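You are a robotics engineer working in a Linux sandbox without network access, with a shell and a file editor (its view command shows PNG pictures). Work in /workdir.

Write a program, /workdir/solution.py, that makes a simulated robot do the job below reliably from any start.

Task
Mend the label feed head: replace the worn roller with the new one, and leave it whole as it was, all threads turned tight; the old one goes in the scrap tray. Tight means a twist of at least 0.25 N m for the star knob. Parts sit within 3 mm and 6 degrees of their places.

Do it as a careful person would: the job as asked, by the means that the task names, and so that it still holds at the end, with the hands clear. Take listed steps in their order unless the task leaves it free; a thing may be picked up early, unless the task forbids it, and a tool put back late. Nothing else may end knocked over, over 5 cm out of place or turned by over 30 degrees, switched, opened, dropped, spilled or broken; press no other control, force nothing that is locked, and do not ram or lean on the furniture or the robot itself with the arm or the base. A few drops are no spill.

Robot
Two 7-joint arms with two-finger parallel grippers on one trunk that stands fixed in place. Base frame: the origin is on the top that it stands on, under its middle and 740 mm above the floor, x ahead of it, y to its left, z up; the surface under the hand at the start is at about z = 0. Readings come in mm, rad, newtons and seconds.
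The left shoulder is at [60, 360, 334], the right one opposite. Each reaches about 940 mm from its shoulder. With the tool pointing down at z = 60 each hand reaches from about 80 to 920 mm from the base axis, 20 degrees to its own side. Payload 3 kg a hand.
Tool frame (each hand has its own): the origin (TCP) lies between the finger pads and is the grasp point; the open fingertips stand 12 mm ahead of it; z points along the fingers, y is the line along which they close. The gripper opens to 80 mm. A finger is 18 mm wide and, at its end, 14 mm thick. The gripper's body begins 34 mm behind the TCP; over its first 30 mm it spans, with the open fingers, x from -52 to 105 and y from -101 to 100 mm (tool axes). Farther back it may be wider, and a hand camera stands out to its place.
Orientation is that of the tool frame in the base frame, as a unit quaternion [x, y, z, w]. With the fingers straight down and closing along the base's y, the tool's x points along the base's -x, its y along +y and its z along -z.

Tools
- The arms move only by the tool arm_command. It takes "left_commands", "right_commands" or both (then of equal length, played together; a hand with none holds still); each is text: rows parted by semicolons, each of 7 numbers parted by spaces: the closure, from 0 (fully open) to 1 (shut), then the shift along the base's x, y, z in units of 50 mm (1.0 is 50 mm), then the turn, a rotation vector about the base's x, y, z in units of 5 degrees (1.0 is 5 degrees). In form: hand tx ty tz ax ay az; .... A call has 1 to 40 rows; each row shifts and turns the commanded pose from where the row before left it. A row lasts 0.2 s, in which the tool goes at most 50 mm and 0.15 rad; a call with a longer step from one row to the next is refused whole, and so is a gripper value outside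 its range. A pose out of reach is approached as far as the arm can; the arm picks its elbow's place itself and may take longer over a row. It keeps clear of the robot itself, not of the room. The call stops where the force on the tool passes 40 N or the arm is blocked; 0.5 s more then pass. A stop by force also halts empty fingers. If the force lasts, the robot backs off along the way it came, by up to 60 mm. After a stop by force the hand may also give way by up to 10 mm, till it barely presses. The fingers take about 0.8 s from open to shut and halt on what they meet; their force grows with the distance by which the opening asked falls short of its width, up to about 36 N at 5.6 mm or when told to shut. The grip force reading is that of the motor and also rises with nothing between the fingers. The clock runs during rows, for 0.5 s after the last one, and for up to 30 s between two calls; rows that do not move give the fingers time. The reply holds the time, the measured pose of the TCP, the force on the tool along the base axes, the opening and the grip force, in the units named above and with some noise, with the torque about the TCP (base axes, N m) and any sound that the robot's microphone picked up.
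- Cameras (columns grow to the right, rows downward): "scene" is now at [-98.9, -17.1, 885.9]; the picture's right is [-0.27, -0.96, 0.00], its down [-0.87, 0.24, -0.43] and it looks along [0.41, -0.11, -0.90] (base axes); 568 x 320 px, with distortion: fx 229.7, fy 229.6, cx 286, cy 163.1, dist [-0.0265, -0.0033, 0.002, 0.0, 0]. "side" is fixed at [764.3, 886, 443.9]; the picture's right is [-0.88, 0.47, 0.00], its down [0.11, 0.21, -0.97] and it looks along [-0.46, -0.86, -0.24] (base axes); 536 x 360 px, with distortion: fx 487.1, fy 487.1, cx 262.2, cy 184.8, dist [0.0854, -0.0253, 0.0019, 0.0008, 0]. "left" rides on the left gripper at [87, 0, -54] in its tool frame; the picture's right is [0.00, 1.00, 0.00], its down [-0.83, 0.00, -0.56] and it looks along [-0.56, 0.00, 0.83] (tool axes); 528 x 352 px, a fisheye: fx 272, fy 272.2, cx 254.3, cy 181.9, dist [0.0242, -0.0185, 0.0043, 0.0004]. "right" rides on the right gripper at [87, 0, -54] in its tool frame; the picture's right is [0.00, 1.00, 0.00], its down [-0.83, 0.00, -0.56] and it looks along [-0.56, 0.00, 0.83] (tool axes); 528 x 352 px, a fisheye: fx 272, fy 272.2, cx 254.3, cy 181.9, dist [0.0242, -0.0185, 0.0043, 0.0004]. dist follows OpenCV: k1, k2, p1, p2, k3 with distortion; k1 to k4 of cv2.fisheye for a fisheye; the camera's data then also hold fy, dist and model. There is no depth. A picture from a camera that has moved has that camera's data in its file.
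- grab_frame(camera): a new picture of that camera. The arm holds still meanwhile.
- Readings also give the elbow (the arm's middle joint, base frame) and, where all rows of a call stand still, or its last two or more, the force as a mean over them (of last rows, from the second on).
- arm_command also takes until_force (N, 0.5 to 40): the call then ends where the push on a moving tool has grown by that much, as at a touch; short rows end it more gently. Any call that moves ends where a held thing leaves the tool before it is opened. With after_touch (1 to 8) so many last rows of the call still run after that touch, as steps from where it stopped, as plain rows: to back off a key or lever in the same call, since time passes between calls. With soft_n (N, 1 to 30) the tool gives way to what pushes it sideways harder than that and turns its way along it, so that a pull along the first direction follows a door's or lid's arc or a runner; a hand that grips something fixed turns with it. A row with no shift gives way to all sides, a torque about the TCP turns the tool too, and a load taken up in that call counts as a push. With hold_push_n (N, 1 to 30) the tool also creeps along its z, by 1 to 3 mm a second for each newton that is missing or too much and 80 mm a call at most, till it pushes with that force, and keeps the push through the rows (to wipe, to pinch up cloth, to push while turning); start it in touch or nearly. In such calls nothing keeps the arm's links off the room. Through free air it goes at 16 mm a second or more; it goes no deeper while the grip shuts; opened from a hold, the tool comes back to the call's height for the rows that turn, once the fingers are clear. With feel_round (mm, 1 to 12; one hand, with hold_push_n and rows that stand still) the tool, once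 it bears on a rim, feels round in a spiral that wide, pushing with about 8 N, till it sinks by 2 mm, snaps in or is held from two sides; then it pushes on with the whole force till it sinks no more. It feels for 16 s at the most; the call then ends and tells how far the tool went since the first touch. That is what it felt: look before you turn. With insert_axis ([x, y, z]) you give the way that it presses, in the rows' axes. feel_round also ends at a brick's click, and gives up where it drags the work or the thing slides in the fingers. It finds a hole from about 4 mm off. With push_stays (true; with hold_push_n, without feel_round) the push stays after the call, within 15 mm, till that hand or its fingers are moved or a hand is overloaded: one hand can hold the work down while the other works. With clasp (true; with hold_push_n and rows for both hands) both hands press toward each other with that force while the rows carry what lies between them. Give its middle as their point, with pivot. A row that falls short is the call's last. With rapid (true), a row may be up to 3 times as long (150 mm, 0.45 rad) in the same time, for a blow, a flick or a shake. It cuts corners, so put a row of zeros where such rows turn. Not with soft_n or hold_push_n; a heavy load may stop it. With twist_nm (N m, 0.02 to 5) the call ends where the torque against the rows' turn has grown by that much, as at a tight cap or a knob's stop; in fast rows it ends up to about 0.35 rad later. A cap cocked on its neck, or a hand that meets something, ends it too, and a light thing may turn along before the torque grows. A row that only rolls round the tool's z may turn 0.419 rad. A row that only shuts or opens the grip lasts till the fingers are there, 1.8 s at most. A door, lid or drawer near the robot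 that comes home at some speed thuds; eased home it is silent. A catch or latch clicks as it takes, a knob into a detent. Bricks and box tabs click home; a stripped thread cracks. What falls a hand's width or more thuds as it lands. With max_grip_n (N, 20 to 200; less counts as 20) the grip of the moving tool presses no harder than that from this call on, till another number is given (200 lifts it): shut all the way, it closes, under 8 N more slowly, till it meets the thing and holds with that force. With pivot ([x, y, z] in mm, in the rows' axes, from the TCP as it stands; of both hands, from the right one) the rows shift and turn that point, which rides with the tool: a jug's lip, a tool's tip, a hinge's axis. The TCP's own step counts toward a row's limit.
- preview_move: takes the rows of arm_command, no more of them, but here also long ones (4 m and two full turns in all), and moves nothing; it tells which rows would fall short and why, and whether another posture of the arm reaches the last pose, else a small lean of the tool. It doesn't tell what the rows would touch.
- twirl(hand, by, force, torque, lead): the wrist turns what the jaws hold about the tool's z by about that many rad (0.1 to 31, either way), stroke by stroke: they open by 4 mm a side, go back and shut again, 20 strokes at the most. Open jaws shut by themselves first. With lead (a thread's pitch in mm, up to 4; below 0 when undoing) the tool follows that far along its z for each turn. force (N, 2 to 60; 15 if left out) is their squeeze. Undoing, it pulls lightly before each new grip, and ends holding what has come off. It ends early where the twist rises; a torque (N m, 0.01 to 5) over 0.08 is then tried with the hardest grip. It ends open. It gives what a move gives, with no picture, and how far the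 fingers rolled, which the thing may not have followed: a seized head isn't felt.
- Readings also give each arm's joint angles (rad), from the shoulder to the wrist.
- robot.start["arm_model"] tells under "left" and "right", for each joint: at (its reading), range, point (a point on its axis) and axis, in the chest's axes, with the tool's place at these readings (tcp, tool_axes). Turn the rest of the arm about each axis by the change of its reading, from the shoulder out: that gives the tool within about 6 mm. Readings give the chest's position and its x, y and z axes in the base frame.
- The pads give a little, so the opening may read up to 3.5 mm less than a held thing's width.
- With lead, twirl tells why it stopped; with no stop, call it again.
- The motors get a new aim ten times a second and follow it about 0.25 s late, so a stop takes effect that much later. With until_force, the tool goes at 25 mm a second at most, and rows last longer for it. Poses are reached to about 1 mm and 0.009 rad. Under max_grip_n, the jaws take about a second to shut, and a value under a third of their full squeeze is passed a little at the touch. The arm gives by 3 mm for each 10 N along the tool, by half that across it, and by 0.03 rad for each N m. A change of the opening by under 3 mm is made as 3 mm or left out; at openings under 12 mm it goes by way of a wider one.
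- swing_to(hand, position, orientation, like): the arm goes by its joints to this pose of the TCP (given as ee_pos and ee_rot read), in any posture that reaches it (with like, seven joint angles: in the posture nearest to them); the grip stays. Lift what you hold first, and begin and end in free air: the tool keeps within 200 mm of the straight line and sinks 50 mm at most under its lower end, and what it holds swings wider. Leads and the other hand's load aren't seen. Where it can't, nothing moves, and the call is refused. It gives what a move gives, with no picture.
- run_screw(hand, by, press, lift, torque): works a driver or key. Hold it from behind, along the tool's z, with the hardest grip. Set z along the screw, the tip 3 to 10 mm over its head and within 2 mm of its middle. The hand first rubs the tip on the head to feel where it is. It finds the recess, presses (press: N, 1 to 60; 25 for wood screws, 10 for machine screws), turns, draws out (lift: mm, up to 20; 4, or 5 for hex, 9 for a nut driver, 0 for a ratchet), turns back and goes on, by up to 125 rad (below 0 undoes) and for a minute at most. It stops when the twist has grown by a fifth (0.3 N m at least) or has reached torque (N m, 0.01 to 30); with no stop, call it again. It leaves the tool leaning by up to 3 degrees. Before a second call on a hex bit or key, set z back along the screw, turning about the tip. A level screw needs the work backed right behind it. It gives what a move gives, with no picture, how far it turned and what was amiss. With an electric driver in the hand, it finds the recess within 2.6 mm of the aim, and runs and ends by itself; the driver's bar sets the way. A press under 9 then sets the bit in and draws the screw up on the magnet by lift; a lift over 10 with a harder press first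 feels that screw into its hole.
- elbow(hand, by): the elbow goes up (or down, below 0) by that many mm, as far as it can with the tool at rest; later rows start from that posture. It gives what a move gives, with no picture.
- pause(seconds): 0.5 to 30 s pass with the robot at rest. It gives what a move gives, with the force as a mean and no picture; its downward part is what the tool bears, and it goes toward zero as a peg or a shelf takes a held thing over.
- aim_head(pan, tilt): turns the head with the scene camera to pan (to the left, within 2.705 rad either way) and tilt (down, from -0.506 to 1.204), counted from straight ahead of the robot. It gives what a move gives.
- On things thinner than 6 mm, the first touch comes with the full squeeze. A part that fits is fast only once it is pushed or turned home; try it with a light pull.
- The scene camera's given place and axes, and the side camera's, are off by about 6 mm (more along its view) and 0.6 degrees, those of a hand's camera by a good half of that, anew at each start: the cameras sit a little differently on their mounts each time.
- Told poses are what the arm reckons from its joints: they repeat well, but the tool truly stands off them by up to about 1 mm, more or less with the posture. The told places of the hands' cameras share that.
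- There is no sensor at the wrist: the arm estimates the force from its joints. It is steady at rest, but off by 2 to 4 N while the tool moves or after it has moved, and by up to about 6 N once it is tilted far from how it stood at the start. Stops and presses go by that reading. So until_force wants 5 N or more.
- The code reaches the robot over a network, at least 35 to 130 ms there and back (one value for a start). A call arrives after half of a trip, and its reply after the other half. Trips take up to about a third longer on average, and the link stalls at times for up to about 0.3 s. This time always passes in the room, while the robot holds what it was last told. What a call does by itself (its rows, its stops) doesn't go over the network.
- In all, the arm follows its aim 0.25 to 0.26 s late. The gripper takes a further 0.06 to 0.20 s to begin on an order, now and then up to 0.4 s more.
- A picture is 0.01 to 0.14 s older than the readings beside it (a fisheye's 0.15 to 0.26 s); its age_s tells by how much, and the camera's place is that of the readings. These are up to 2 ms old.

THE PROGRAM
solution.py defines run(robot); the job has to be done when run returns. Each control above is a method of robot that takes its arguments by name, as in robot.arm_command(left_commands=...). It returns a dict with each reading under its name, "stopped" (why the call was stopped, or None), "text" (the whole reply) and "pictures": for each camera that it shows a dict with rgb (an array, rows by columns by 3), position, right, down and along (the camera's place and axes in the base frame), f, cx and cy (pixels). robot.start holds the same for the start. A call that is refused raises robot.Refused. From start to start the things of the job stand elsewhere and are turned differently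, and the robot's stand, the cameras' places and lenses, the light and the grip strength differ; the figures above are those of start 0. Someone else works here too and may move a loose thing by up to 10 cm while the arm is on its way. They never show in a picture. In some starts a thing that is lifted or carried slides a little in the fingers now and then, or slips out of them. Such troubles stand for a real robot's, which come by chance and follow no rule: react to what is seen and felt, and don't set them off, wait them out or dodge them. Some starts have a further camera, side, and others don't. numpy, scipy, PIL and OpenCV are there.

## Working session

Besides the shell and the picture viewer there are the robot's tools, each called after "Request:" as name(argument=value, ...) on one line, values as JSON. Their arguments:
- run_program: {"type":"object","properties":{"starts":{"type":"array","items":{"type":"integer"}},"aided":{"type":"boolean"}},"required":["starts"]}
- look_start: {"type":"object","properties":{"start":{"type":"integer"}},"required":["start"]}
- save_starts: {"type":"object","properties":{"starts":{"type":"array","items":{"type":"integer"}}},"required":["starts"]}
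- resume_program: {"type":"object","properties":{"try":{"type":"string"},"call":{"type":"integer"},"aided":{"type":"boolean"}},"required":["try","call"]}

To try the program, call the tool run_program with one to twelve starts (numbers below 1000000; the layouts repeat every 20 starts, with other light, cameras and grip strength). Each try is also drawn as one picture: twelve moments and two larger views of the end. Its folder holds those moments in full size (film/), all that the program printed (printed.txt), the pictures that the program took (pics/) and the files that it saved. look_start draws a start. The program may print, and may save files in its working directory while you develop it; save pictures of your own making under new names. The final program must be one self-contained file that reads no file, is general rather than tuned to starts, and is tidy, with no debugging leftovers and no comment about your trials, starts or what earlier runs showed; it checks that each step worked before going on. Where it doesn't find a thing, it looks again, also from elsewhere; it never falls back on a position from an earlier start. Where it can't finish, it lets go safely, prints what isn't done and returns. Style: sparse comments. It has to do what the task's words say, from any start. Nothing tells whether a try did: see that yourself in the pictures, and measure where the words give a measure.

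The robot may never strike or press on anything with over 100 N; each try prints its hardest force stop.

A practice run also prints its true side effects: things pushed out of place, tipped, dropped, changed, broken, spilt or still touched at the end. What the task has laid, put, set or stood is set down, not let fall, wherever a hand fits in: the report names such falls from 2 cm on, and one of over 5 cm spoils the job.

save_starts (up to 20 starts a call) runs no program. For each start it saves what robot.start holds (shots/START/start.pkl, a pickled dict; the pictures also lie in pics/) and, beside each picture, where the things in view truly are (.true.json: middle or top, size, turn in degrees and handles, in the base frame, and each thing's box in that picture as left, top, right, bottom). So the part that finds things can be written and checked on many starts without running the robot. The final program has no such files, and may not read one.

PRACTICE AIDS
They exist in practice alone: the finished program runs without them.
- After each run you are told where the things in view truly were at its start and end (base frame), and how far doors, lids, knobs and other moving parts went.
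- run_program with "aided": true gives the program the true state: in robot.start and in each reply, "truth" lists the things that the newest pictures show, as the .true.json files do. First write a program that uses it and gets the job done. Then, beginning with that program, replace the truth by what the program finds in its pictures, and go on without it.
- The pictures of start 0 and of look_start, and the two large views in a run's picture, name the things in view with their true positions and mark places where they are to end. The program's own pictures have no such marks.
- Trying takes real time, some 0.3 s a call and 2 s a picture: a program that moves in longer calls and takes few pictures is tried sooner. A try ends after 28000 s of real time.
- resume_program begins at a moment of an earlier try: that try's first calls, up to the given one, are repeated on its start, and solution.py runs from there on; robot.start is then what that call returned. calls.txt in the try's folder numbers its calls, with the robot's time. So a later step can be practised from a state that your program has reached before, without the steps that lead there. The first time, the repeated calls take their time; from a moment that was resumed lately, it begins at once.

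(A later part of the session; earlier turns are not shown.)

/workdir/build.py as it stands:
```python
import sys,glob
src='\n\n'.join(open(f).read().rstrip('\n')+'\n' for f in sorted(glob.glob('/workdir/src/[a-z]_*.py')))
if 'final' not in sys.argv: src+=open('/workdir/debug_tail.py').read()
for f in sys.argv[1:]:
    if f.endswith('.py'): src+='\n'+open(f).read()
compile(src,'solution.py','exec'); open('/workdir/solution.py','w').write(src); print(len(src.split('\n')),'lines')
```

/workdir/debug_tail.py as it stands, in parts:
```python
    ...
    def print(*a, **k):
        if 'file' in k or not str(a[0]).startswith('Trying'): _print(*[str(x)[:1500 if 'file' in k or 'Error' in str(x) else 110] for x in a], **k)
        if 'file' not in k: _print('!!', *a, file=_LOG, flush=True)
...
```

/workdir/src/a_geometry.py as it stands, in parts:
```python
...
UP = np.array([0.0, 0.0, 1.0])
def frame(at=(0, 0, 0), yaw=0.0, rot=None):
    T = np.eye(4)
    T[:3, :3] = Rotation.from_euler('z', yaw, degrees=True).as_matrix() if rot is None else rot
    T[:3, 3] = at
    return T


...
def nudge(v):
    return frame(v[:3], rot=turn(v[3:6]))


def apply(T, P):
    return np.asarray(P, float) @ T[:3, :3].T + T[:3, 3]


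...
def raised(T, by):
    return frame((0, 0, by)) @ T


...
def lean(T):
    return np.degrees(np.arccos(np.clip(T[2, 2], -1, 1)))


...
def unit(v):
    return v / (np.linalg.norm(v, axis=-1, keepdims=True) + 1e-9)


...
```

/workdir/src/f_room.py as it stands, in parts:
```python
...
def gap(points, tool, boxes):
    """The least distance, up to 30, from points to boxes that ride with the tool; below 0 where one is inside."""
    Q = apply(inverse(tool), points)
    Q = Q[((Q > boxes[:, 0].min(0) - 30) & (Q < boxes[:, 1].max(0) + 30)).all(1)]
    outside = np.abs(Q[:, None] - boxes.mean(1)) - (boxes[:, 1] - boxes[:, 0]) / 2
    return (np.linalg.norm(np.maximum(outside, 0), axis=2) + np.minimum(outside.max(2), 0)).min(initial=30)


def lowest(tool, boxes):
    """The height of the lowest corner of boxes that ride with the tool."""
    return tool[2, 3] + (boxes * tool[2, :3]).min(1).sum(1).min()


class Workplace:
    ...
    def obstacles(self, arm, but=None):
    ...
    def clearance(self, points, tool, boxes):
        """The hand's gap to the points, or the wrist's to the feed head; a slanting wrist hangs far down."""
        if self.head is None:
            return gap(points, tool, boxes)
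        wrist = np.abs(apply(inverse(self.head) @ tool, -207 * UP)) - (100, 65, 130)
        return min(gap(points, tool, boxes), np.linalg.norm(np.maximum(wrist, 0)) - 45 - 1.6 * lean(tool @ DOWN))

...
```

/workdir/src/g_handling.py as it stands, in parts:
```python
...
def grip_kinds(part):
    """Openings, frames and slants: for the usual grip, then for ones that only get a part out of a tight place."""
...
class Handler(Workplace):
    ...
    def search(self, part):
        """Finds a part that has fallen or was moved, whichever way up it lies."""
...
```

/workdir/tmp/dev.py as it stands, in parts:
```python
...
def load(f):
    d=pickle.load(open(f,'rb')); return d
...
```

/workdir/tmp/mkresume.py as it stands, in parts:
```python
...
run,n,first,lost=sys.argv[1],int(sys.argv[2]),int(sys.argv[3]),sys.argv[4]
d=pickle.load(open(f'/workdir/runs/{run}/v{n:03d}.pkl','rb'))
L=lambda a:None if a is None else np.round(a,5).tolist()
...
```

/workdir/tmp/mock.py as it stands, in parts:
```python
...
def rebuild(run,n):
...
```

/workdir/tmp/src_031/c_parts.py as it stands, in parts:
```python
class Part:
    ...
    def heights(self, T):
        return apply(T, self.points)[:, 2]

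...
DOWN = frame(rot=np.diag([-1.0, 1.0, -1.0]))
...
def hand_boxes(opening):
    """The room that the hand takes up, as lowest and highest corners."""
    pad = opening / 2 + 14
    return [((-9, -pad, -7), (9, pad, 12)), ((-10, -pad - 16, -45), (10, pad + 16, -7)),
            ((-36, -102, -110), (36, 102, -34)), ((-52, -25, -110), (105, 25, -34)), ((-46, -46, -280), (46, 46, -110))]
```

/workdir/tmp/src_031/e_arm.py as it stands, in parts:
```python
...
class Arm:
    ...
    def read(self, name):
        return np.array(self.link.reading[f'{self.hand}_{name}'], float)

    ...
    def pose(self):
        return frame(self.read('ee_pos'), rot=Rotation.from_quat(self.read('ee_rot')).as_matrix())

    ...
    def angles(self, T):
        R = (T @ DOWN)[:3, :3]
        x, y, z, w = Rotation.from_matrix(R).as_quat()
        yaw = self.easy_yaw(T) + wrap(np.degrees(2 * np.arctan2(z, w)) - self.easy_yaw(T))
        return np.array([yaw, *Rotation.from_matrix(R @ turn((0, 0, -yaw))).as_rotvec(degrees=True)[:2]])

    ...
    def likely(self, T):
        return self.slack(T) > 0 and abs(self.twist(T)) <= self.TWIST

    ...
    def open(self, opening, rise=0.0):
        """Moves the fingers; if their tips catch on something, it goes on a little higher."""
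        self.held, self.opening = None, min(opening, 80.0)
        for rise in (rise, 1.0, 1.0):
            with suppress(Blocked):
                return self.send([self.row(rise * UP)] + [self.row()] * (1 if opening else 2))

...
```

View /workdir/runs/034_start76/film.png

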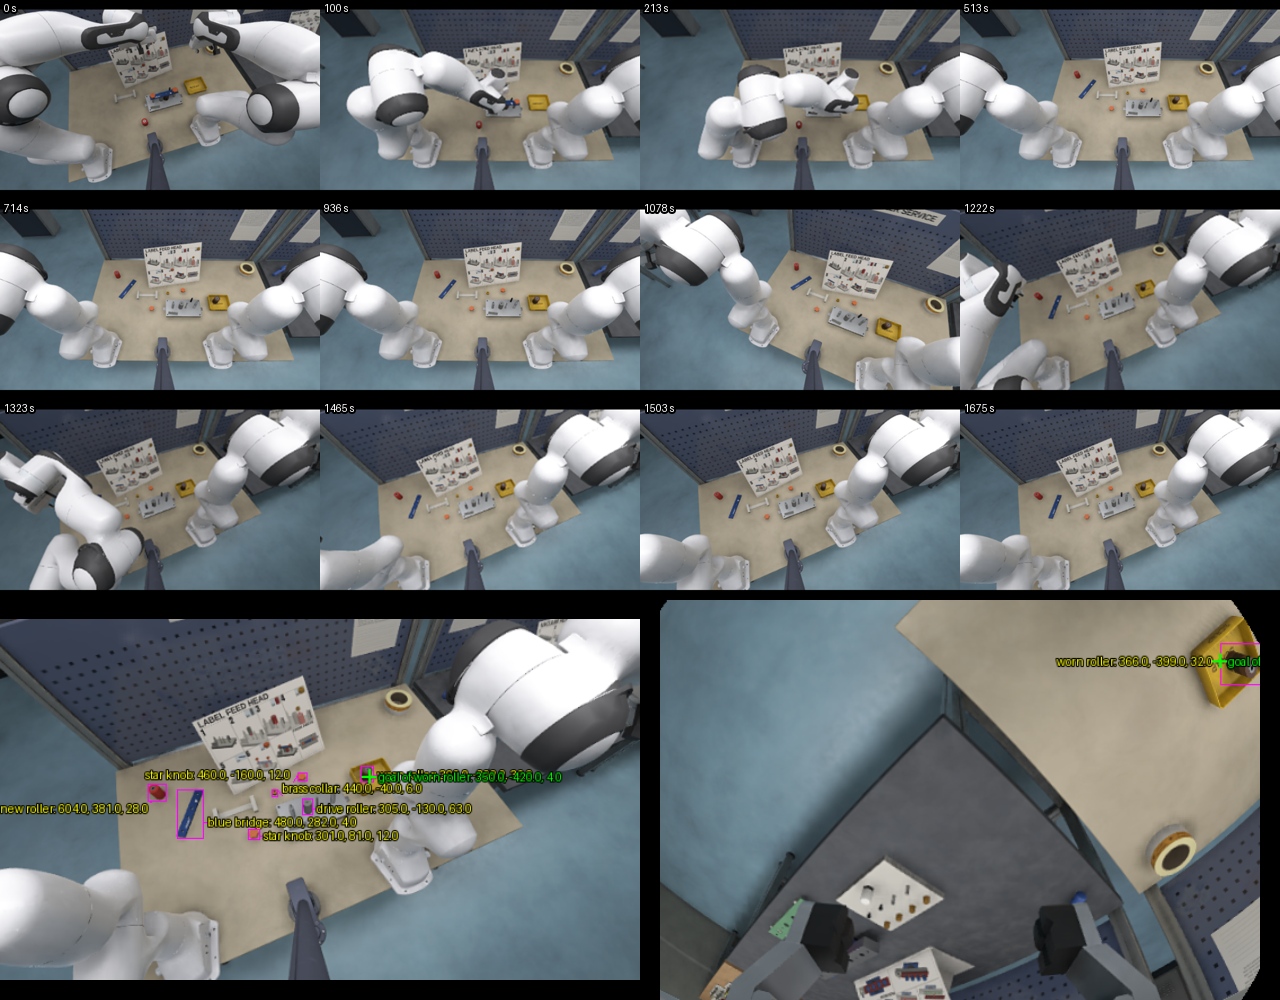

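```bash
cd /workdir && f() { grep -v 't=[0-9.]* \(arm_c\|previ\|swing\|aim_h\|pause\)' runs/034_start$1/log.txt | grep -A$3 "$2" | cut -c1-190; }; echo == 47; f 47 '!! dropping new' 26; echo == 59; f 59 '!! dropping worn' 40
```

```text
== 47
!! dropping new roller [ 427.  -297.7  210.6] y-77.8 l2.3
!! Trying again: the new roller slipped out of the fingers.
  > put_back new roller t=587.3
  > put_on new roller t=587.3
  > search new roller t=587.3
    travel right  v043 -> [ 427.  -296.6  260. ] yaw [-35.2   0.    0. ] twist -90
    travel right  v044 -> [ 538.1 -319.5  258. ] yaw [49.8  0.   0. ] twist 0
    travel right  v045 -> [ 538.1 -319.5  258. ] yaw [-90.2   0.    0. ] twist -140
    locate new roller v046 near [ 534.5 -326.9   58.6] -> None | true [541.0, -320.0, 28.0] y78.0 l180 err [-6.5 -6.9 58.6] q (0.38, 0.61, 10)
    travel right  v046 -> [ 427.  -296.6  260. ] yaw [144.8   0.    0. ] twist 90
    travel right  v047 -> [ 483.7 -286.7  420. ] yaw [54.8  0.   0. ] twist 0
    travel right  v050 -> [ 380. -350.  330.] yaw [-43.2   0.    0. ] twist -90
    travel right  v051 -> [ 380. -350.  330.] yaw [136.8   0.    0. ] twist 90
    travel right  v052 -> [380.   0. 330.] yaw [3.4 0.  0. ] twist -90
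    travel right  v053 -> [380.   0. 330.] yaw [183.4   0.    0. ] twist 90
    travel right  v054 -> [366.1 319.2 330. ] yaw [20.7  0.   0. ] twist -90
    travel right  v055 -> [366.1 319.2 330. ] yaw [200.7   0.    0. ] twist 90
!! Trying again: the new roller is not in sight.
  > put_back new roller t=667.7
  > put_on new roller t=667.7
  > search new roller t=667.7
    travel right  v056 -> [ 427.  -296.6  260. ] yaw [-35.2   0.    0. ] twist -90
    travel right  v057 -> [ 538.  -319.4  258. ] yaw [49.9  0.   0. ] twist 0
    travel right  v058 -> [ 538.  -319.4  258. ] yaw [-90.1   0.    0. ] twist -140
    locate new roller v059 near [ 534.6 -326.7   58.6] -> None | true [541.0, -320.0, 28.0] y78.0 l180 err [-6.4 -6.7 58.6] q (0.13, 0.65, 10)
    travel right  v059 -> [ 427.  -296.6  260. ] yaw [144.8   0.    0. ] twist 90
    travel right  v060 -> [ 483.4 -285.2  420. ] yaw [55.  0.  0.] twist 0
== 59
!! dropping worn roller [259.9  66.7 143.6] y-93.7 l0.2
!! Trying again: the worn roller slipped out of the fingers.
  > scrap  t=343.1
  > search worn roller t=343.1
    travel right  v020 -> [259.9  66.7 260. ] yaw [19.9  0.   0. ] twist -90
    travel right  v021 -> [386.7 -85.7 158. ] yaw [195.   0.   0.] twist 110
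    travel right  v022 -> [386.7 -85.7 158. ] yaw [85.  0.  0.] twist 0
    travel right  v023 -> [386.7 -85.7 158. ] yaw [-25.   0.   0.] twist -110
    locate worn roller v024 near [398.8 -95.2  14.5] -> [ 379.4 -114.3   20.6] y135.0 l89.9 | true [399.0, -95.0, 20.0] y135.0 l90 err [0.1 0.6 0.6] q (0.34, 0.85, 10)
  > pick right worn roller t=363.1
!! Trying again: the right hand can not get at the worn roller.
  > withdraw  t=370.8
    travel right  v024 -> [ 464.1 -212.9  420. ] yaw [65.  0.  0.] twist 0
  > scrap  t=383.8
  > pick right worn roller t=383.8
    travel right  v024 -> [409.3 -84.2  68.1] yaw [225.2  10.7 -10.7] twist 142
    sight right worn roller v025 True [ 379.1 -114.5   20. ] y135.0 l89.9 | true [399.0, -95.0, 20.0] y135.0 l90 err [-0.1  0.3  0.1] q [0.94]
    measure_hold  v026 None hold [36.8 -0.   3.9] y104.2 l74.8 at [419.  -75.   44.9] y-44.7 l89.9 | true [399.0, -96.0, 44.0] y135.0 l90 err [0.2 1.1 1. ] q [0.84]
  > lay_aside right right t=408.0
    measure_hold  v027 None hold [36.8 -0.   3.8] y104.2 l74.9 at [418.9 -75.   44.9] y-44.8 l90.0 | true [399.0, -96.0, 44.0] y135.0 l90 err [0.2 1.1 0.9] q [0.84]
    stance right v027 [11.  14.7 20.5] y-0.0 l40.9
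    preview fails [409. -84. 112.] [ 413. -108.  113.] [ 415. -119.  149.] [ 426. -188.  151.] [ 428. -200.  102.] [ 466. -442.   92.] [ 466. -442.   65.] [ 466. -442.   35.] [  8.   5. -34.
    travel right  v027 -> [ 466.1 -442.1   64.5] yaw [  8.4   5.  -33.6] twist -25
  > set_down right worn roller  t=426.1
    measure_hold  v028 None hold [36.5  0.   4.2] y104.4 l74.7 at [ 462.2 -443.    50.4] y134.8 l40.7 | true [480.0, -441.0, 71.0] y-69.0 l41 err [0.3 0.6 0.6] q [0.76]
  > search worn roller t=432.0
    travel right  v028 -> [ 480. -440.  260.] yaw [-55.8   0.    0. ] twist -90
    travel right  v029 -> [ 498.5 -433.6  158. ] yaw [145.5   0.    0. ] twist 110
    travel right  v030 -> [ 498.5 -433.6  158. ] yaw [35.5  0.   0. ] twist 0
    travel right  v031 -> [ 498.5 -433.6  158. ] yaw [-74.5   0.    0. ] twist -110
    locate worn roller v032 near [ 501.1 -437.3   15. ] -> [ 528.  -432.6   20.4] y-80.5 l89.7 | true [499.0, -437.0, 20.0] y-81.0 l90 err [1.3 0.1 0.5] q (0.84, 0.88, 10)
  > pick right worn roller t=453.4
    travel right  v032 -> [ 520.3 -433.8   68.2] yaw [ 8.9 -7.  44.7] twist -27
    sight right worn roller v033 True [ 527.6 -432.4   20. ] y-80.4 l89.7 | true [499.0, -437.0, 20.0] y-81.0 l90 err [0.9 0.3 0.1] q [0.98]
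!! Trying again: the fingers met something on their way to the worn roller.
  > withdraw  t=466.3
    travel right  v033 -> [ 484.6 -427.8  420. ] yaw [35.9  0.   0. ] twist 0
  > scrap  t=473.8
  > search worn roller t=473.8
    travel right  v033 -> [ 499.9 -436.7  260. ] yaw [-54.9   0.    0. ] twist -90
    travel right  v034 -> [ 499.8 -433.2  158. ] yaw [145.5   0.    0. ] twist 110
```

View /workdir/runs/034_start59/film.png

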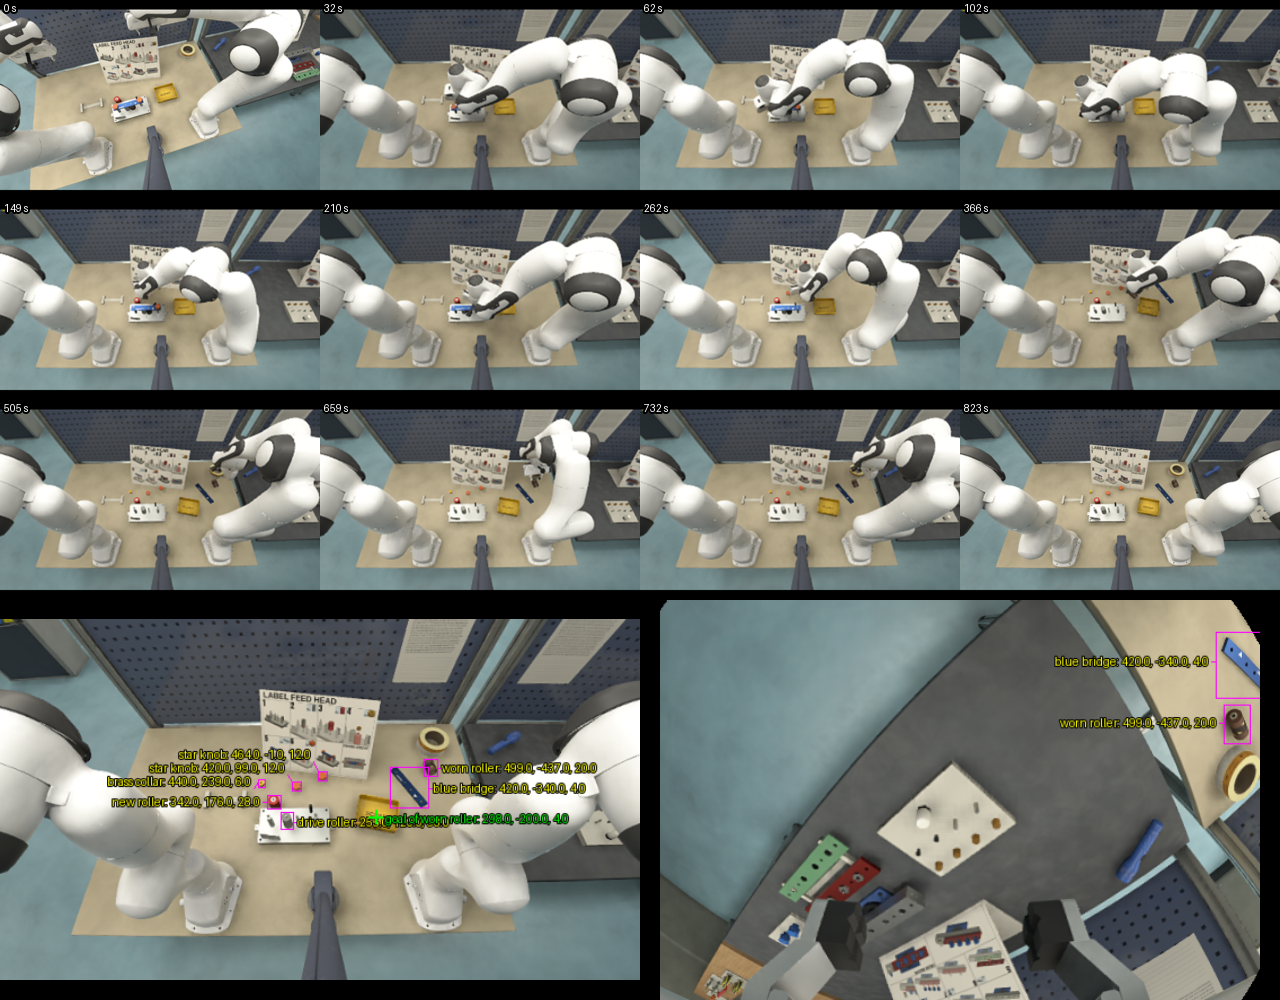

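```bash
cd /workdir && cat tmp/dev.py; python build.py final; cat > tmp/r1.py <<'EOF'
exec(open('/workdir/tmp/mock.py').read())
import sys,glob
def last(run):
    return len(glob.glob(f'/workdir/runs/{run}/v*.pkl'))
def state(run,name):
    job,d=rebuild(run,last(run)); part=next(p for p in job.parts if p.name==name)
    job.link.reading=dict(job.link.reading)
    for a in job.arms:
        ja=list(job.link.reading[a.hand+'_joint angles']); ja[0]=-np.pi/2; job.link.reading[a.hand+'_joint angles']=ja
    return job,part,d
cases={7:'new roller',18:'new roller',19:'bridge',13:'collar',58:'worn roller',62:'worn roller',65:'second star knob',71:'new roller'}
if __name__=='__main__':
  import re
  for s,name in cases.items():
    run=f'034_start{s}'; job,part,d=state(run,name)
    L=[l for l in open(f'runs/{run}/log.txt') if (' locate '+name in l or f'{name} v' in l and 'sight' in l)]
    print('==',s,name,None if part.pose is None else part.pose[:3,3],L[-1][:170] if L else '')
    n=sum('preview fails' in l for l in open(f'runs/{run}/log.txt')); print('   preview fails',n)
EOF
python tmp/r1.py
```

```text
import sys,glob,pickle,json
src=''.join(open(f).read()+'\n\n' for f in sorted(glob.glob('/workdir/src/[a-z]_*.py')))
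exec(compile(src,'all','exec'))
def load(f):
    d=pickle.load(open(f,'rb')); return d
def toolpose(d):
    h=d['hand']; return frame(d['read'][h+'_ee_pos'],rot=Rotation.from_quat(d['read'][h+'_ee_rot']).as_matrix())
def draw(view,items,scale=3,gain=1.2,flip=True,box=None):
    im=cv2.resize(view.rgb[...,::-1],None,fx=scale,fy=scale,interpolation=cv2.INTER_CUBIC)
    im=np.clip(im*gain,0,255).astype(np.uint8)
    for c in cv2.findContours(cv2.resize(view.hidden,None,fx=scale,fy=scale,interpolation=0),cv2.RETR_LIST,cv2.CHAIN_APPROX_NONE)[0]:
        cv2.polylines(im,[c],True,(255,0,255),1)
    for shape,T in items:
        P,at,across,w=view.edges(shape,T,2)
        uv=view.project(apply(T,P))
        for u,a,ww,ac in zip(uv,at,w,across):
            good=ww>0.2 and abs((u-a)@ac)<1
            cv2.circle(im,tuple(np.round(((u+.5)*scale-.5)*16).astype(int)),20,(0,255,0) if good else (0,0,255),-1,cv2.LINE_AA,4)
    if flip: im=im[::-1,::-1]
    return np.ascontiguousarray(im)
def sheet(ims,cols,out='/workdir/tmp/a.png'):
    h=max(i.shape[0] for i in ims);w=max(i.shape[1] for i in ims)
    ims=[cv2.copyMakeBorder(i,0,h-i.shape[0],0,w-i.shape[1],0) for i in ims]
    while len(ims)%cols: ims.append(np.zeros_like(ims[0]))
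    cv2.imwrite(out,np.vstack([np.hstack(ims[k:k+cols]) for k in range(0,len(ims),cols)]))
1618 lines
== 7 new roller [220.4 -28.1  20. ]     locate new roller v041 near [210.4  -2.8  15.6] -> [220.4 -28.1  19.6] y22.8 l89.7 | true [209.0, -3.0, 20.0] y23.0 l90 err [ 0.4  0.6 -0.3] q (0.72, 0.92, 10)

   preview fails 9
== 18 new roller [ -7.3 186.8   0.3]     sight right new roller v032 True [ -7.3 186.8   0.3] y-0.0 l0.0 | true [-21.0, 175.0, 28.0] y-43.0 l0 err [13.7 11.8  0.3] q [0.04, 0.78]

   preview fails 876
== 19 bridge [281.5  43.5  34.6]     locate bridge v047 near [287.3  61.6  38.2] -> [281.5  43.5  34.6] y-99.9 l31.9 | true [284.0, 43.0, 38.0] y-100.0 l32 err [-0.5  0.2 -0.1] q (0.45, 0.81, 15)

   preview fails 0
== 13 collar [ 349.7 -140.1   30.3]     locate collar v071 near [ 360.6 -140.6   34.2] -> [ 349.7 -140.1   30.3] y-34.2 l65.8 | true [520.0, -484.0, 6.0] y-105.0 l180 err [-164.8  344.1   26.7] q (0.17, 0.7
   preview fails 2
== 58 worn roller [421.2 149.   20. ]     locate worn roller v029 near [437.3 168.   13.2] -> [421.2 149.   20. ] y-32.4 l89.3 | true [437.0, 172.0, 20.0] y147.0 l90 err [-0.7  0.6  0.3] q (0.85, 0.85, 10)

   preview fails 0
== 62 worn roller None     locate worn roller v064 near [319.4  51.9  14.3] -> [345.5  43.3  19.3] y-108.6 l89.7 | true [319.0, 52.0, 19.0] y-109.0 l90 err [0.1 0.6 0.4] q (0.85, 0.93, 10)

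   preview fails 0
== 65 second star knob None     locate second star knob v060 near [ 349.7 -226.    40.6] -> [ 349.7 -226.2   26.1] y0.3 l0.0 | true [350.0, -226.0, 38.0] y60.0 l0 err [-0.3 -0.2 -0.6] q (0.84, 0.84,
   preview fails 0
== 71 new roller None     locate new roller v042 near [ 59.9 -48.4  17. ] -> [ 32.2 -57.9  19.3] y-67.1 l89.5 | true [58.0, -47.0, 20.0] y-68.0 l90 err [ 0.2 -0.5 -0.4] q (0.28, 0.91, 10)

   preview fails 25
```

```bash
cd /workdir && cat > tmp/r2.py <<'EOF'
exec(open('/workdir/tmp/r1.py').read().split("if __name__")[0])
import re
def lastpose(run,name,part):
    job=None
    for n in range(last(run),0,-1):
        d=load(f'runs/{run}/v{n:03d}.pkl')
        if d['poses'][name] is not None: return n,d['poses'][name]
def true_pose(run,name,part):
    L=[l for l in open(f'runs/{run}/log.txt') if ' locate '+name in l][-1]
    m=re.search(r'near \[(.*?)\] -> \[(.*?)\] y(\S+) l(\S+)',L); near=np.array(m[1].split(),float); o=np.array(m[2].split(),float); yaw,l=float(m[3]),float(m[4])
    if l<1: return frame(o,yaw)
    t=np.array(re.search(r'true \[(.*?)\]',L)[1].split(','),float); z=unit(t-o); x=unit(np.cross(UP,z)); 
    return frame(o,rot=np.array([x,np.cross(z,x),z]).T)
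def report(job,part,top=3):
    for a in job.arms:
        for k,(opening,frames,slants) in enumerate(grip_kinds(part)):
            boxes,floor=np.array(hand_boxes(min(opening,80)),float),part.heights(part.pose).min(); pts=job.obstacles(a,part); r=[]
            for slant in slants:
                for T,way in product(frames,{slant,-slant}):
                    tool=T@nudge((0,0,0,0,way,0))@frame((part.grip-part.core)*UP)@DOWN
                    short=max(floor+0.9-lowest(tool,boxes),0)
                    if short<9 and lean(tool@DOWN)<55:
                        tool=raised(tool,short)
                        if a.likely(tool):
                            g=gap(pts,tool,boxes); i=np.argmin([gap(pts,tool,boxes[j:j+1]) for j in range(len(boxes))])
                            r.append((round(float(g),1),round(float(job.clearance(pts,tool,boxes)),1),int(i),a.angles(tool).round().astype(int).tolist()))
            if r: print('  ',a.hand,k,sorted(r)[::-1][:top])
if __name__=='__main__':
  for s,name in cases.items():
    if s==13: continue
    run=f'034_start{s}'; job,part,d=state(run,name)
    if part.pose is None: part.pose=true_pose(run,name,part)
    print('==',s,name,apply(part.pose,part.middle),lean(part.pose).round())
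    report(job,part,2)
EOF
python tmp/r2.py
```

```text
== 7 new roller [209.4  -2.4  20.1] 90.0
   left 1 [(-3.4, -3.4, 2, [-67, -14, -6]), (-3.4, -3.4, 2, [-247, -14, -6])]
   left 2 [(-3.2, -3.2, 2, [-67, -14, -6]), (-3.2, -3.2, 2, [-247, -14, -6])]
   left 3 [(3.1, 3.1, 0, [0, 0, 0]), (2.2, 2.2, 0, [-180, 0, -15])]
   right 1 [(-3.4, -3.4, 2, [113, -14, -6]), (-3.5, -3.5, 2, [113, 14, 6])]
   right 2 [(-3.2, -3.2, 2, [113, -14, -6]), (-3.5, -3.5, 2, [113, 14, 6])]
   right 3 [(3.1, 3.1, 0, [0, 0, 0]), (2.2, 2.2, 0, [180, 0, -15])]
== 18 new roller [ -7.3 186.8  28.3] 0.0
   left 1 [(30.0, 30.0, 0, [-10, -8, -44]), (30.0, 30.0, 0, [-20, -10, -28])]
   left 2 [(30.0, 30.0, 0, [-10, -5, -30]), (30.0, 30.0, 0, [-10, -8, -44])]
   left 3 [(30.0, 30.0, 0, [-15, -8, -29]), (30.0, 30.0, 0, [-15, -12, -43])]
   right 0 [(30.0, 30.0, 0, [290, 0, 0]), (30.0, 30.0, 0, [60, 0, 0])]
   right 1 [(30.0, 30.0, 0, [290, 14, 5]), (30.0, 30.0, 0, [290, 0, 0])]
   right 2 [(30.0, 30.0, 0, [290, 14, 5]), (30.0, 30.0, 0, [290, 0, 0])]
   right 3 [(30.0, 30.0, 0, [285, 14, 4]), (30.0, 30.0, 0, [60, 0, 0])]
== 19 bridge [283.5  43.2  37.9] 32.0
   left 2 [(-1.3, -1.3, 1, [-100, 6, 31]), (-3.0, -3.0, 0, [-100, 6, 31])]
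   left 3 [(-5.0, -5.0, 3, [-100, 6, 31]), (-5.0, -5.0, 3, [-100, 6, 31])]
   right 2 [(-0.2, -0.2, 2, [80, 6, 31]), (-0.6, -0.6, 2, [80, 6, 31])]
   right 3 [(-5.1, -5.1, 3, [80, 6, 31]), (-5.1, -5.1, 3, [80, 6, 31])]
== 58 worn roller [436.3 172.6  20.3] 89.0
   left 1 [(-0.8, -5.9, 2, [57, 26, -17]), (-0.8, -5.9, 2, [-123, 26, -17])]
   left 2 [(0.4, -3.4, 2, [57, 26, -17]), (0.4, -3.4, 2, [-123, 26, -17])]
   left 3 [(2.9, 2.9, 0, [-15, 0, 0]), (2.0, 2.0, 0, [-15, -4, -14])]
   right 1 [(-0.8, -5.9, 2, [237, 26, -17]), (-0.8, -5.9, 2, [57, 26, -17])]
   right 2 [(0.4, -3.4, 2, [237, 26, -17]), (0.4, -3.4, 2, [57, 26, -17])]
   right 3 [(2.9, 2.9, 0, [-15, 0, 0]), (2.0, 2.0, 0, [-15, -4, -14])]
== 62 worn roller [318.9  52.   19. ] 91.0
   left 1 [(30.0, 30.0, 0, [-18, 4, 14]), (30.0, 30.0, 0, [-18, 0, -1])]
   left 2 [(30.0, 30.0, 0, [-18, 4, 14]), (30.0, 30.0, 0, [-18, 0, -1])]
   left 3 [(30.0, 30.0, 0, [45, 0, 0]), (30.0, 30.0, 0, [-135, 0, 0])]
   right 1 [(30.0, 30.0, 0, [-18, 4, 14]), (30.0, 30.0, 0, [-18, 0, -1])]
   right 2 [(30.0, 30.0, 0, [-18, 4, 14]), (30.0, 30.0, 0, [-18, 0, -1])]
   right 3 [(30.0, 30.0, 0, [225, 0, 0]), (30.0, 30.0, 0, [45, 0, 0])]
== 65 second star knob [ 349.7 -226.2   37.4] 0.0
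   left 0 [(-22.8, -22.8, 3, [-180, 0, 0]), (-24.2, -24.2, 3, [0, 0, 0])]
   left 1 [(-6.6, -6.6, 1, [-180, 0, 30]), (-7.1, -7.1, 0, [0, 0, 45])]
   left 2 [(-6.6, -6.6, 1, [-180, 0, 30]), (-7.0, -7.0, 0, [0, 0, 45])]
   left 3 [(-6.4, -6.4, 0, [-165, -8, 29]), (-6.7, -6.7, 0, [15, -12, 43])]
   right 0 [(-22.8, -22.8, 3, [180, 0, 0]), (-24.2, -24.2, 3, [0, 0, 0])]
   right 1 [(-6.6, -6.6, 1, [180, 0, 30]), (-7.1, -7.1, 0, [0, 0, 45])]
   right 2 [(-6.6, -6.6, 1, [180, 0, 30]), (-7.0, -7.0, 0, [0, 0, 45])]
   right 3 [(-6.4, -6.4, 0, [195, -8, 29]), (-6.7, -6.7, 0, [15, -12, 43])]
== 71 new roller [ 58. -47.  20.] 89.0
   left 1 [(-26.9, -26.9, 2, [-157, -11, 26]), (-30.6, -30.6, 2, [-157, 1, -1])]
   left 2 [(-28.4, -28.4, 2, [-157, -11, 26]), (-30.5, -30.5, 2, [-157, 6, -15])]
   left 3 [(-6.6, -6.6, 2, [-255, 29, 8]), (-7.4, -7.4, 3, [-240, 26, 15])]
   right 1 [(-12.8, -12.8, 3, [23, -17, 40]), (-26.8, -26.8, 2, [23, -17, 40])]
   right 2 [(-12.8, -12.8, 3, [23, -17, 40]), (-28.4, -28.4, 2, [203, -11, 26])]
   right 3 [(-6.6, -6.6, 2, [105, 29, 8]), (-7.4, -7.4, 3, [120, 26, 15])]
```

```bash
cd /workdir && grep -v 't=[0-9.]* \(previ\|swing\|aim_h\|pause\)' runs/034_start18/log.txt | grep -A70 'put_back new roller' | cut -c1-200 | awk '/preview fails/{n++; if(n>8 && n%8) next} {print}' | head -60; grep 'preview fails' runs/034_start18/log.txt | sed 's/.*(row/(row/' | sed 's/[0-9.]\+/N/g' | sort | uniq -c | sort -rn | head
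```

```text
  > put_back new roller t=393.7
  > put_on new roller t=393.7
  > pick right new roller t=393.7
      t=394.9 arm_c r n=2  p=[322.8, -172.0, 87.8] w=65.9 F=[0.4, -0.1, -1.2] Mz=-0.09 
    preview fails [ 323. -172.  155.] [186.  31. 155.] [ 50. 233.  84.] [ 50. 233.  50.] [90.  0.  0.] (row 5: the arm would meet the robot's body; short by 36.0 mm and 0.017 rad; NCP; it does with th
    preview fails [ 323. -172.  155.] [186.  31. 155.] [ 50. 233.  84.] [ 50. 233.  50.] [80.  0.  0.] (row 5: the arm would meet the robot's body; short by 38.0 mm and 0.0 rad; NCP; it does with the 
    preview fails [ 323. -172.  155.] [186.  31. 155.] [ 50. 233.  84.] [ 50. 233.  50.] [100.   0.   0.] (row 5: the arm would meet the robot's body; short by 37.0 mm and 0.017 rad; NCP)
      t=399.1 arm_c r n=2  p=[322.8, -172.0, 87.7] w=53.9 F=[0.3, -0.1, -1.1] Mz=-0.09 
    preview fails [ 323. -172.  155.] [186.  31. 155.] [ 50. 233.  84.] [ 50. 233.  50.] [90.  0.  0.] (row 5: the arm would meet the robot's body; short by 36.0 mm and 0.017 rad; NCP; it does with th
    preview fails [ 323. -172.  155.] [186.  31. 155.] [ 50. 233.  84.] [ 50. 233.  50.] [80.  0.  0.] (row 5: the arm would meet the robot's body; short by 38.0 mm and 0.0 rad; NCP; it does with the 
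    preview fails [ 323. -172.  155.] [186.  31. 155.] [ 50. 233.  84.] [ 50. 233.  50.] [100.   0.   0.] (row 5: the arm would meet the robot's body; short by 37.0 mm and 0.017 rad; NCP)
    preview fails [ 323. -172.  155.] [186.  30. 155.] [ 50. 232. 155.] [ 50. 232.  84.] [ 50. 232.  50.] [90. 15. -0.] (row 6: the arm would meet the robot's body; short by 15.0 mm and 0.0 rad; NCP; 
    preview fails [ 323. -172.  155.] [186.  30. 155.] [ 50. 232. 155.] [ 50. 232.  84.] [ 50. 232.  50.] [80. 15. -3.] (row 6: the arm would meet the robot's body; short by 15.0 mm and 0.0 rad; NCP; 
      t=411.3 arm_c r n=20  p=[94.7, 209.6, 154.9] w=53.9 F=[0.2, -1.0, 0.7] Mz=0.05 ["stopped in row 17 : the arm was blocked (arm near the robot's body)"]
      t=412.5 arm_c r n=2  p=[95.0, 209.6, 155.1] w=47.9 F=[-0.2, -0.7, -0.6] Mz=0.05 
      t=416.2 arm_c r n=7  p=[49.4, 230.3, 145.7] w=47.9 F=[-1.9, 0.5, 2.0] Mz=-0.02 ["stopped in row 5 : the arm was blocked (arm near the robot's body)"]
      t=417.6 arm_c r n=2  p=[49.6, 230.2, 145.8] w=77.9 F=[-1.7, 0.2, 1.7] Mz=-0.04 
    preview fails [ 50. 230. 146.] [ 50. 232. 146.] [ 50. 233.  84.] [ 50. 233.  50.] [90.  0.  0.] (row 3: the arm would meet the robot's body; short by 22.0 mm and 0.087 rad; NCP; it does with the t
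      t=420.8 arm_c r n=7  p=[50.6, 230.3, 142.9] w=77.9 F=[0.2, 0.1, 2.1] Mz=0.2 ["stopped in row 5 : the arm was blocked (arm near the robot's body)"]
!! Trying again: the right hand can not get at the new roller.
  > withdraw  t=420.8
      t=428.3 arm_c r n=26  p=[462.9, -212.9, 420.8] w=77.9 F=[0.3, 1.3, -0.6] Mz=-0.02 
    travel right  v029 -> [ 464.1 -212.9  420. ] yaw [65.  0.  0.] twist 0
  > put_back new roller t=436.7
  > put_on new roller t=436.7
  > pick left new roller t=436.7
      t=450.1 arm_c l n=25  p=[140.5, 82.7, 112.5] w=80.0 F=[-0.2, 1.8, -0.4] Mz=0.11 
    travel left  v029 -> [140.9  81.5 113. ] yaw [-198.8    0.     0. ] twist -80
      t=456.2 arm_c l n=26  p=[140.9, 80.8, 112.9] w=80.0 F=[-0.4, 1.7, 1.7] Mz=0.16 
    travel left  v030 -> [140.9  81.5 113. ] yaw [-38.8   0.    0. ] twist 80
    calibrate q=0.00 [ 49.8 233.2   0. ] y0.0 l0.0 mount [0. 0. 0.] q [0.0]
      t=457.6 arm_c l n=2  p=[140.9, 80.8, 112.9] w=65.0 F=[-0.5, 1.6, 1.7] Mz=0.16 
      t=458.8 arm_c l n=2  p=[140.9, 80.8, 112.9] w=53.0 F=[-0.5, 1.6, 1.6] Mz=0.16 
      t=486.3 arm_c l n=2  p=[140.9, 80.8, 112.9] w=47.0 F=[-0.4, 1.7, 1.6] Mz=0.15 
      t=514.8 arm_c l n=2  p=[140.9, 80.8, 112.9] w=78.0 F=[-0.2, 1.7, 1.6] Mz=0.16 
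!! Trying again: the left hand can not get at the new roller.
  > withdraw  t=514.8
      t=541.0 arm_c l n=21  p=[464.3, 211.9, 420.0] w=78.0 F=[-0.9, 2.1, -0.9] Mz=0.08 
    travel left  v031 -> [464.1 212.9 420. ] yaw [-65.   0.   0.] twist 0
  > put_back new roller t=549.6
  > put_on new roller t=549.6
  > pick right new roller t=549.6
      t=550.8 arm_c r n=2  p=[59.9, -849.6, 420.0] w=65.9 F=[0.2, 0.6, 0.1] Mz=0.0 
    preview fails [306.  -8. 420.] [178. 113. 420.] [ 50. 233.  84.] [ 50. 233.  50.] [90.  0.  0.] (row 6: the arm would meet the robot's body; short by 28.0 mm and 0.0 rad; NCP; it does with the too
      t=560.1 arm_c r n=2  p=[306.4, -7.7, 420.0] w=53.9 F=[1.0, 0.0, 0.8] Mz=-0.05 
    preview fails [306.  -8. 420.] [178. 112. 420.] [ 50. 232. 420.] [ 50. 232.  84.] [ 50. 232.  50.] [100.  15.   3.] (row 5: the arm would meet the other arm; short by 19.0 mm and 0.017 rad; NCP; i
      t=567.6 arm_c r n=18  p=[50.2, 230.2, 83.7] w=53.9 F=[-0.5, -1.1, -0.2] Mz=0.06 
    travel right  v031 -> [ 49.8 230.2  84. ] yaw [90. 30. -0.] twist -46
    sight right new roller v032 True [ -7.3 186.8   0.3] y-0.0 l0.0 | true [-21.0, 175.0, 28.0] y-43.0 l0 err [13.7 11.8  0.3] q [0.04, 0.78]
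      t=569.0 arm_c r n=2  p=[50.2, 230.2, 83.7] w=65.9 F=[-0.6, -1.2, -0.1] Mz=0.05 
    preview fails [ 50. 230.  94.] [ 21. 209. 155.] [ -7. 187. 155.] [ -7. 187.  84.] [ -7. 187.  50.] [120.  -0.  -0.] (row 2: the arm would meet the robot's body; short by 71.0 mm and 0.367 rad; OTH
    preview fails [ 50. 230. 130.] [-15. 256. 130.] [ -7. 187.  84.] [ -7. 187.  50.] [90. -0. -0.] (row 1: the arm would meet the robot's body; short by 11.0 mm and 0.0 rad; OTHER)
      t=575.3 arm_c r n=2  p=[50.2, 230.2, 83.7] w=53.9 F=[-0.6, -1.3, -0.2] Mz=0.05 
    preview fails [ 50. 230. 155.] [ 21. 209. 155.] [ -7. 187.  84.] [ -7. 187.  50.] [120.  -0.  -0.] (row 1: the arm would meet the robot's body; short by 34.0 mm and 0.0 rad; OTHER)
    preview fails [ 50. 230. 130.] [-15. 256. 130.] [ -7. 187. 130.] [ -7. 187.  84.] [ -7. 187.  50.] [90. -0. -0.] (row 1: the arm would meet the robot's body; short by 11.0 mm and 0.0 rad; OTHER)
    preview fails [ 50. 230. 130.] [-15. 255. 130.] [ -8. 186. 130.] [ -8. 186.  84.] [ -8. 186.  50.] [60. 13. -8.] (row 1: the arm would meet the robot's body; short by 11.0 mm and 0.0 rad; OTHER)
    preview fails [ 50. 230.  94.] [ 21. 208. 130.] [ -8. 186. 130.] [ -8. 186.  84.] [ -8. 186.  50.] [ 50.  11. -10.] (row 2: the arm would meet the robot's body; short by 52.0 mm and 0.367 rad; OTH
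--
  > put_back new roller t=650.0
  > put_on new roller t=650.0
    698 (row N: the arm would meet the robot's body; short by N mm and N rad; OTHER)
     44 (row N: the arm would meet the other arm; short by N mm and N rad; OTHER)
     42 (row N: the arm would meet the robot's body; short by N mm and N rad; NCP; it does with the tool turned by [N, N, N
     36 (row N: the arm would meet the other arm; short by N mm and N rad; NCP; it does with the tool turned by [N, -N, N
     20 (row N: the arm would meet the other arm; short by N mm and N rad; NCP; it does with the tool turned by [N, N, N] 
      8 (row N: the arm would meet the robot's body; short by N mm and N rad; NCP)
      6 (row N: the arm would meet the robot's body; short by N mm and N rad; NCP; it does with the tool turned by [N, -N, N
      5 (row N: the arm would meet the robot's body; short by N mm and N rad; NCP; it does with the tool turned by [N, N, N] 
      5 (row N: the arm would meet the other arm; short by N mm and N rad; NCP; it does with the tool turned by [N, N, N] r
      4 (row N: the arm would meet the other arm; short by N mm and N rad; NCP)
```

```bash
cd /workdir && for s in 62 7 58; do echo == $s; grep -B5 'fingers met something on their way to the \(worn\|new\|bridge\)' runs/034_start$s/log.txt | grep -v '^--' | grep 'sight\|until_force' | cut -c1-200; done; echo == 13; grep -A42 '!! dropping second' runs/034_start13/log.txt | grep -v 'previ\|swing' | cut -c1-180 | tail -32
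```

```text
== 62
    sight left bridge v028 True [406.2  90.8  12.4] y-15.1 l177.4 | true [406.0, 91.0, 8.0] y-15.0 l178 err [ 0.  -0.1  0.4] q [0.99, 0.22, 0.18, 0.8, 0.82, 0.17]
      t=396.8 arm_c l n=6 {'until_force': 10} p=[343.3, 107.5, 28.8] w=41.7 F=[1.2, -1.0, 1.0] Mz=-0.23 ['stopped in row 4 : changed by as much as was asked']
    sight left bridge v033 True [406.4  90.8  12.1] y-15.2 l177.6 | true [406.0, 91.0, 8.0] y-15.0 l178 err [ 0.3 -0.1  0.1] q [1.0, 0.3, 1.0, 0.77, 0.13, 0.22]
      t=454.1 arm_c l n=6 {'until_force': 10} p=[321.8, 113.4, 28.6] w=41.8 F=[0.8, 0.0, 2.9] Mz=-0.24 ['stopped in row 4 : changed by as much as was asked']
    sight right worn roller v055 True [344.2  38.6  20. ] y-108.4 l89.6 | true [318.0, 48.0, 20.0] y-109.0 l90 err [-0.2 -0.   0.2] q [0.8]
      t=669.2 arm_c r n=11 {'until_force': 10} p=[303.2, 53.9, 51.7] w=78.0 F=[0.5, 0.1, -1.0] Mz=0.04 ['stopped in row 5 : changed by as much as was asked']
    sight right worn roller v060 True [345.4  42.4  20. ] y70.1 l90.0 | true [319.0, 52.0, 19.0] y-109.0 l90 err [ 0.  -0.1  1. ] q [0.81]
      t=706.1 arm_c r n=11 {'until_force': 10} p=[304.6, 58.0, 48.5] w=78.0 F=[1.9, -1.0, 1.6] Mz=0.09 ['stopped in row 6 : changed by as much as was asked']
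== 7
    sight right new roller v037 True [197.2  22.4  20. ] y24.4 l89.7 | true [208.0, -3.0, 20.0] y25.0 l90 err [ 0.8 -0.   0.1] q [0.98]
      t=497.0 arm_c r n=11 {'until_force': 10} p=[216.4, -17.6, 49.1] w=77.6 F=[2.9, -1.2, 3.1] Mz=-0.01 ['stopped in row 6 : changed by as much as was asked']
== 58
    sight right worn roller v025 True [430.7 142.9  19.9] y147.4 l89.5 | true [446.0, 166.0, 20.0] y-33.0 l90 err [-0.3  0.6  0.2] q [0.76]
      t=376.6 arm_c r n=11 {'until_force': 10} p=[455.2, 179.9, 41.8] w=77.4 F=[1.5, -0.3, 1.3] Mz=-0.04 ['stopped in row 8 : changed by as much as was asked']
== 13
      t=299.4 arm_c r n=18  p=[306.9, 35.5, 141.5] w=0.0 F=[0.3, -0.3, -0.8] Mz=-0.24 
    travel right  v013 -> [306.7  35.1 141.3] yaw [103.   0.   0.] twist 0
      t=304.1 arm_c r n=18  p=[307.2, 35.3, 141.4] w=0.0 F=[0.4, -0.1, 0.0] Mz=-0.23 
    travel right  v014 -> [306.7  35.1 141.3] yaw [-7.  0.  0.] twist -110
      t=312.4 arm_c r n=36  p=[259.1, 10.9, 260.9] w=0.0 F=[1.0, 0.3, -1.3] Mz=-0.28 
    travel right  v015 -> [259.8  12.8 261.1] yaw [216.8   0.    0. ] twist 110
      t=317.1 arm_c r n=18  p=[261.1, 12.6, 260.7] w=0.0 F=[0.4, 0.2, 0.7] Mz=-0.21 
    travel right  v016 -> [259.8  12.8 261.1] yaw [106.8   0.    0. ] twist 0
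      t=321.8 arm_c r n=18  p=[259.6, 12.4, 261.6] w=0.0 F=[0.9, -0.2, -0.4] Mz=-0.14 
    travel right  v017 -> [259.8  12.8 261.1] yaw [-3.2  0.   0. ] twist -110
    locate second star knob v018 near [255.1  21.8 129.4] -> [255.4  22.2 113.4] y30.6 l0.0 | true [255.0, 22.0, 125.0] y-89.0 l0 err [ 0.4  0.2 -0.3] q (0.89, 0.9, 10)
  > pull_off second star knob t=321.8
      t=325.6 arm_c r n=2  p=[259.6, 12.3, 261.5] w=49.4 F=[0.9, -0.3, -0.5] Mz=-0.14 
      t=328.1 arm_c r n=8  p=[254.9, 22.9, 156.2] w=49.4 F=[0.5, -0.7, -0.5] Mz=-0.18 
    travel right  v018 -> [255.2  22.2 156.6] yaw [-12.1   0.    0. ] twist -120
      t=330.0 arm_c r n=5  p=[255.0, 21.9, 154.7] w=49.4 F=[-0.2, -0.7, 0.1] Mz=-0.34  q [0.86, 0.88, 0.88]
      t=332.3 arm_c r n=8 {'until_force': 10} p=[255.0, 22.6, 132.9] w=49.4 F=[1.0, 0.2, 0.6] Mz=-0.2 
      t=334.0 arm_c r n=3  p=[254.9, 22.3, 132.9] w=31.2 F=[1.1, 0.5, 0.5] Mz=-0.24 
      t=335.0 arm_c r n=12  p=[257.7, 21.3, 133.0] w=33.5 F=[-0.1, -1.2, 0.1] Mz=-0.71 ['stopped in row 3 : passed its limit at 40 N (the readings are from after the stop)']
      t=336.2 pause l n=1 {'seconds': 0.5} p=[60.1, 849.7, 420.1] w=80.0 F=[-0.6, 1.3, -1.7] Mz=-0.2 
!! Trying again: the right arm was held up: stopped in row 3 (right hand): the force on the tool passed its limit at 40 N (the readings are from after the stop); the commanded pose
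  > take_off second star knob t=336.2
  > lay_aside right right t=336.2
    measure_hold  v020 None hold [-2.1 -0.  -0.2] y-65.7 l1.6 at [256.1  22.2 113.4] y-82.5 l1.5 | true [255.0, 22.0, 125.0] y-87.0 l0 err [ 0.9  0.  -0.3] q (0.53, 0.6, 28)
    stance right v020 [-0.2  0.1  0.2] y0.0 l1.3
      t=340.2 arm_c r n=40  p=[258.2, 21.0, 135.0] w=33.3 F=[1.4, -0.3, -1.2] Mz=-0.51 ['stopped in row 3 : passed its limit at 42 N (the readings are from after the stop)']
      t=341.4 pause l n=1 {'seconds': 0.5} p=[60.2, 849.6, 420.1] w=80.0 F=[-0.4, 0.6, -2.2] Mz=-0.2 
!! Trying again: the right arm was held up: stopped in row 3 (right hand): the force on the tool passed its limit at 42 N (the readings are from after the stop); the commanded pose
  > withdraw  t=341.4
      t=342.8 arm_c r n=2  p=[258.2, 21.0, 135.0] w=49.3 F=[-0.2, -1.8, -0.5] Mz=-0.18 
      t=348.2 arm_c r n=22  p=[464.6, -213.0, 420.0] w=49.3 F=[-0.5, 0.9, -0.2] Mz=-0.22 
    travel right  v020 -> [ 464.1 -212.9  420. ] yaw [65.  0.  0.] twist 0
```

```bash
cd /workdir && for d in runs/*; do s=${d##*start}; if [[ $s =~ ^[0-9]+$ ]] && (( s % 20 == 18 )) && [ -f $d/log.txt ]; then echo "$d: $(grep -c 'preview fails' $d/log.txt) $(grep '!! Trying\|mended\|Stopped' $d/log.txt | cut -c17-60 | sort | uniq -c | head -3 | tr '\n' ';')"; fi; done | tail -8; cat runs/031_start738/printed.txt | head -5; grep -n 'new roller\|blocked\|out of reach' runs/031_start738/calls.txt | head -5; cat tmp/fk.py; python - <<'EOF'
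import pickle
s=pickle.load(open('/workdir/shots/18/start.pkl','rb'))
m=s['arm_model']['right']
for k,v in m.items(): print(k,v)
EOF
```

```text
runs/024_start198: 45       1  is mended.;      1  the bridge slipped out of the fingers.;      1  the new roller slipped out of the fingers.;
runs/025_start218: 9       1  is mended.;
runs/026_start238: 9       1  is mended.;      1  the collar is not where it was.;
runs/027_start258: 823       2  the bridge slipped out of the fingers.;      1  the collar slipped out of the fingers.;      1  the first star knob is not where it was.;
runs/028_start258: 105       1  is mended.;      1  the first star knob slipped out of the fing;      3  the right arm finds no clear way.;
runs/030_start538: 0       1  is mended.;
runs/034_start18: 876       6  the left hand can not get at the new roller;      6  the right hand can not get at the new rolle;      1  the worn roller slipped out of the fingers.;
runs/034_start58: 0       1  the fingers met something on their way to t;      5  the left hand can not get at the worn rolle;      5  the right hand can not get at the worn roll;
Trying again: the right arm was held up: out of reach.
The feed head is mended.
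import pickle,sys,glob,numpy as np
sys.path.insert(0,'/workdir')
from solution import *
np.set_printoptions(precision=0,suppress=True,linewidth=200)
def fk(model,q):
    T=np.eye(4); out=[]
    for p,a,d in zip(model['point'],model['axis'],np.array(q)-model['at']):
        out.append(apply(T,p)+(0,0,334)); T=T@frame(p,rot=Rotation.from_rotvec(np.array(a)*d).as_matrix())@frame(-np.array(p))
    return out,apply(T,model['tcp'])+(0,0,334)
if __name__=='__main__':
    M=pickle.load(open('shots/19/start.pkl','rb'))['arm_model']
    for n in (45,64):
        r=pickle.load(open(f'runs/033_start719/v{n:03d}.pkl','rb'))['read']
        P,tcp=fk(M['right'],r['right_joint angles']); print('elbow',P[3],'j56',P[4],'j7',P[6],'tcp',tcp,r['right_ee_pos'])
at [0.48939, 0.10821, 0.08098, 1.85057, -0.0096, 1.18316, 0.57404]
range [[-2.86234, 2.86234], [-1.72788, 1.72788], [-2.86234, 2.86234], [0.10472, 3.03687], [-2.86234, 2.86234], [-0.57596, 3.12414], [-3.64774, 2.07694]]
point [[60.0, -360.0, 0.0], [60.0, -360.0, 0.0], [90.1, -344.0, 314.2], [159.1, -299.6, 305.3], [484.4, -90.5, 236.6], [484.4, -90.5, 236.6], [558.3, -42.7, 129.6]]
axis [[0.0, 0.0, 1.0], [-0.4701, 0.8826, 0.0], [0.0953, 0.0507, 0.9942], [-0.5396, 0.8419, 0.0087], [0.7777, 0.5024, -0.3779], [-0.5426, 0.84, -0.0001], [0.0002, 0.0, -1.0]]
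slides [False, False, False, False, False, False, False]
tcp [558.3, -42.7, 29.6]
tool_axes [[-1.0, 0.0005, -0.0002], [0.0005, 1.0, 0.0], [0.0002, 0.0, -1.0]]
```

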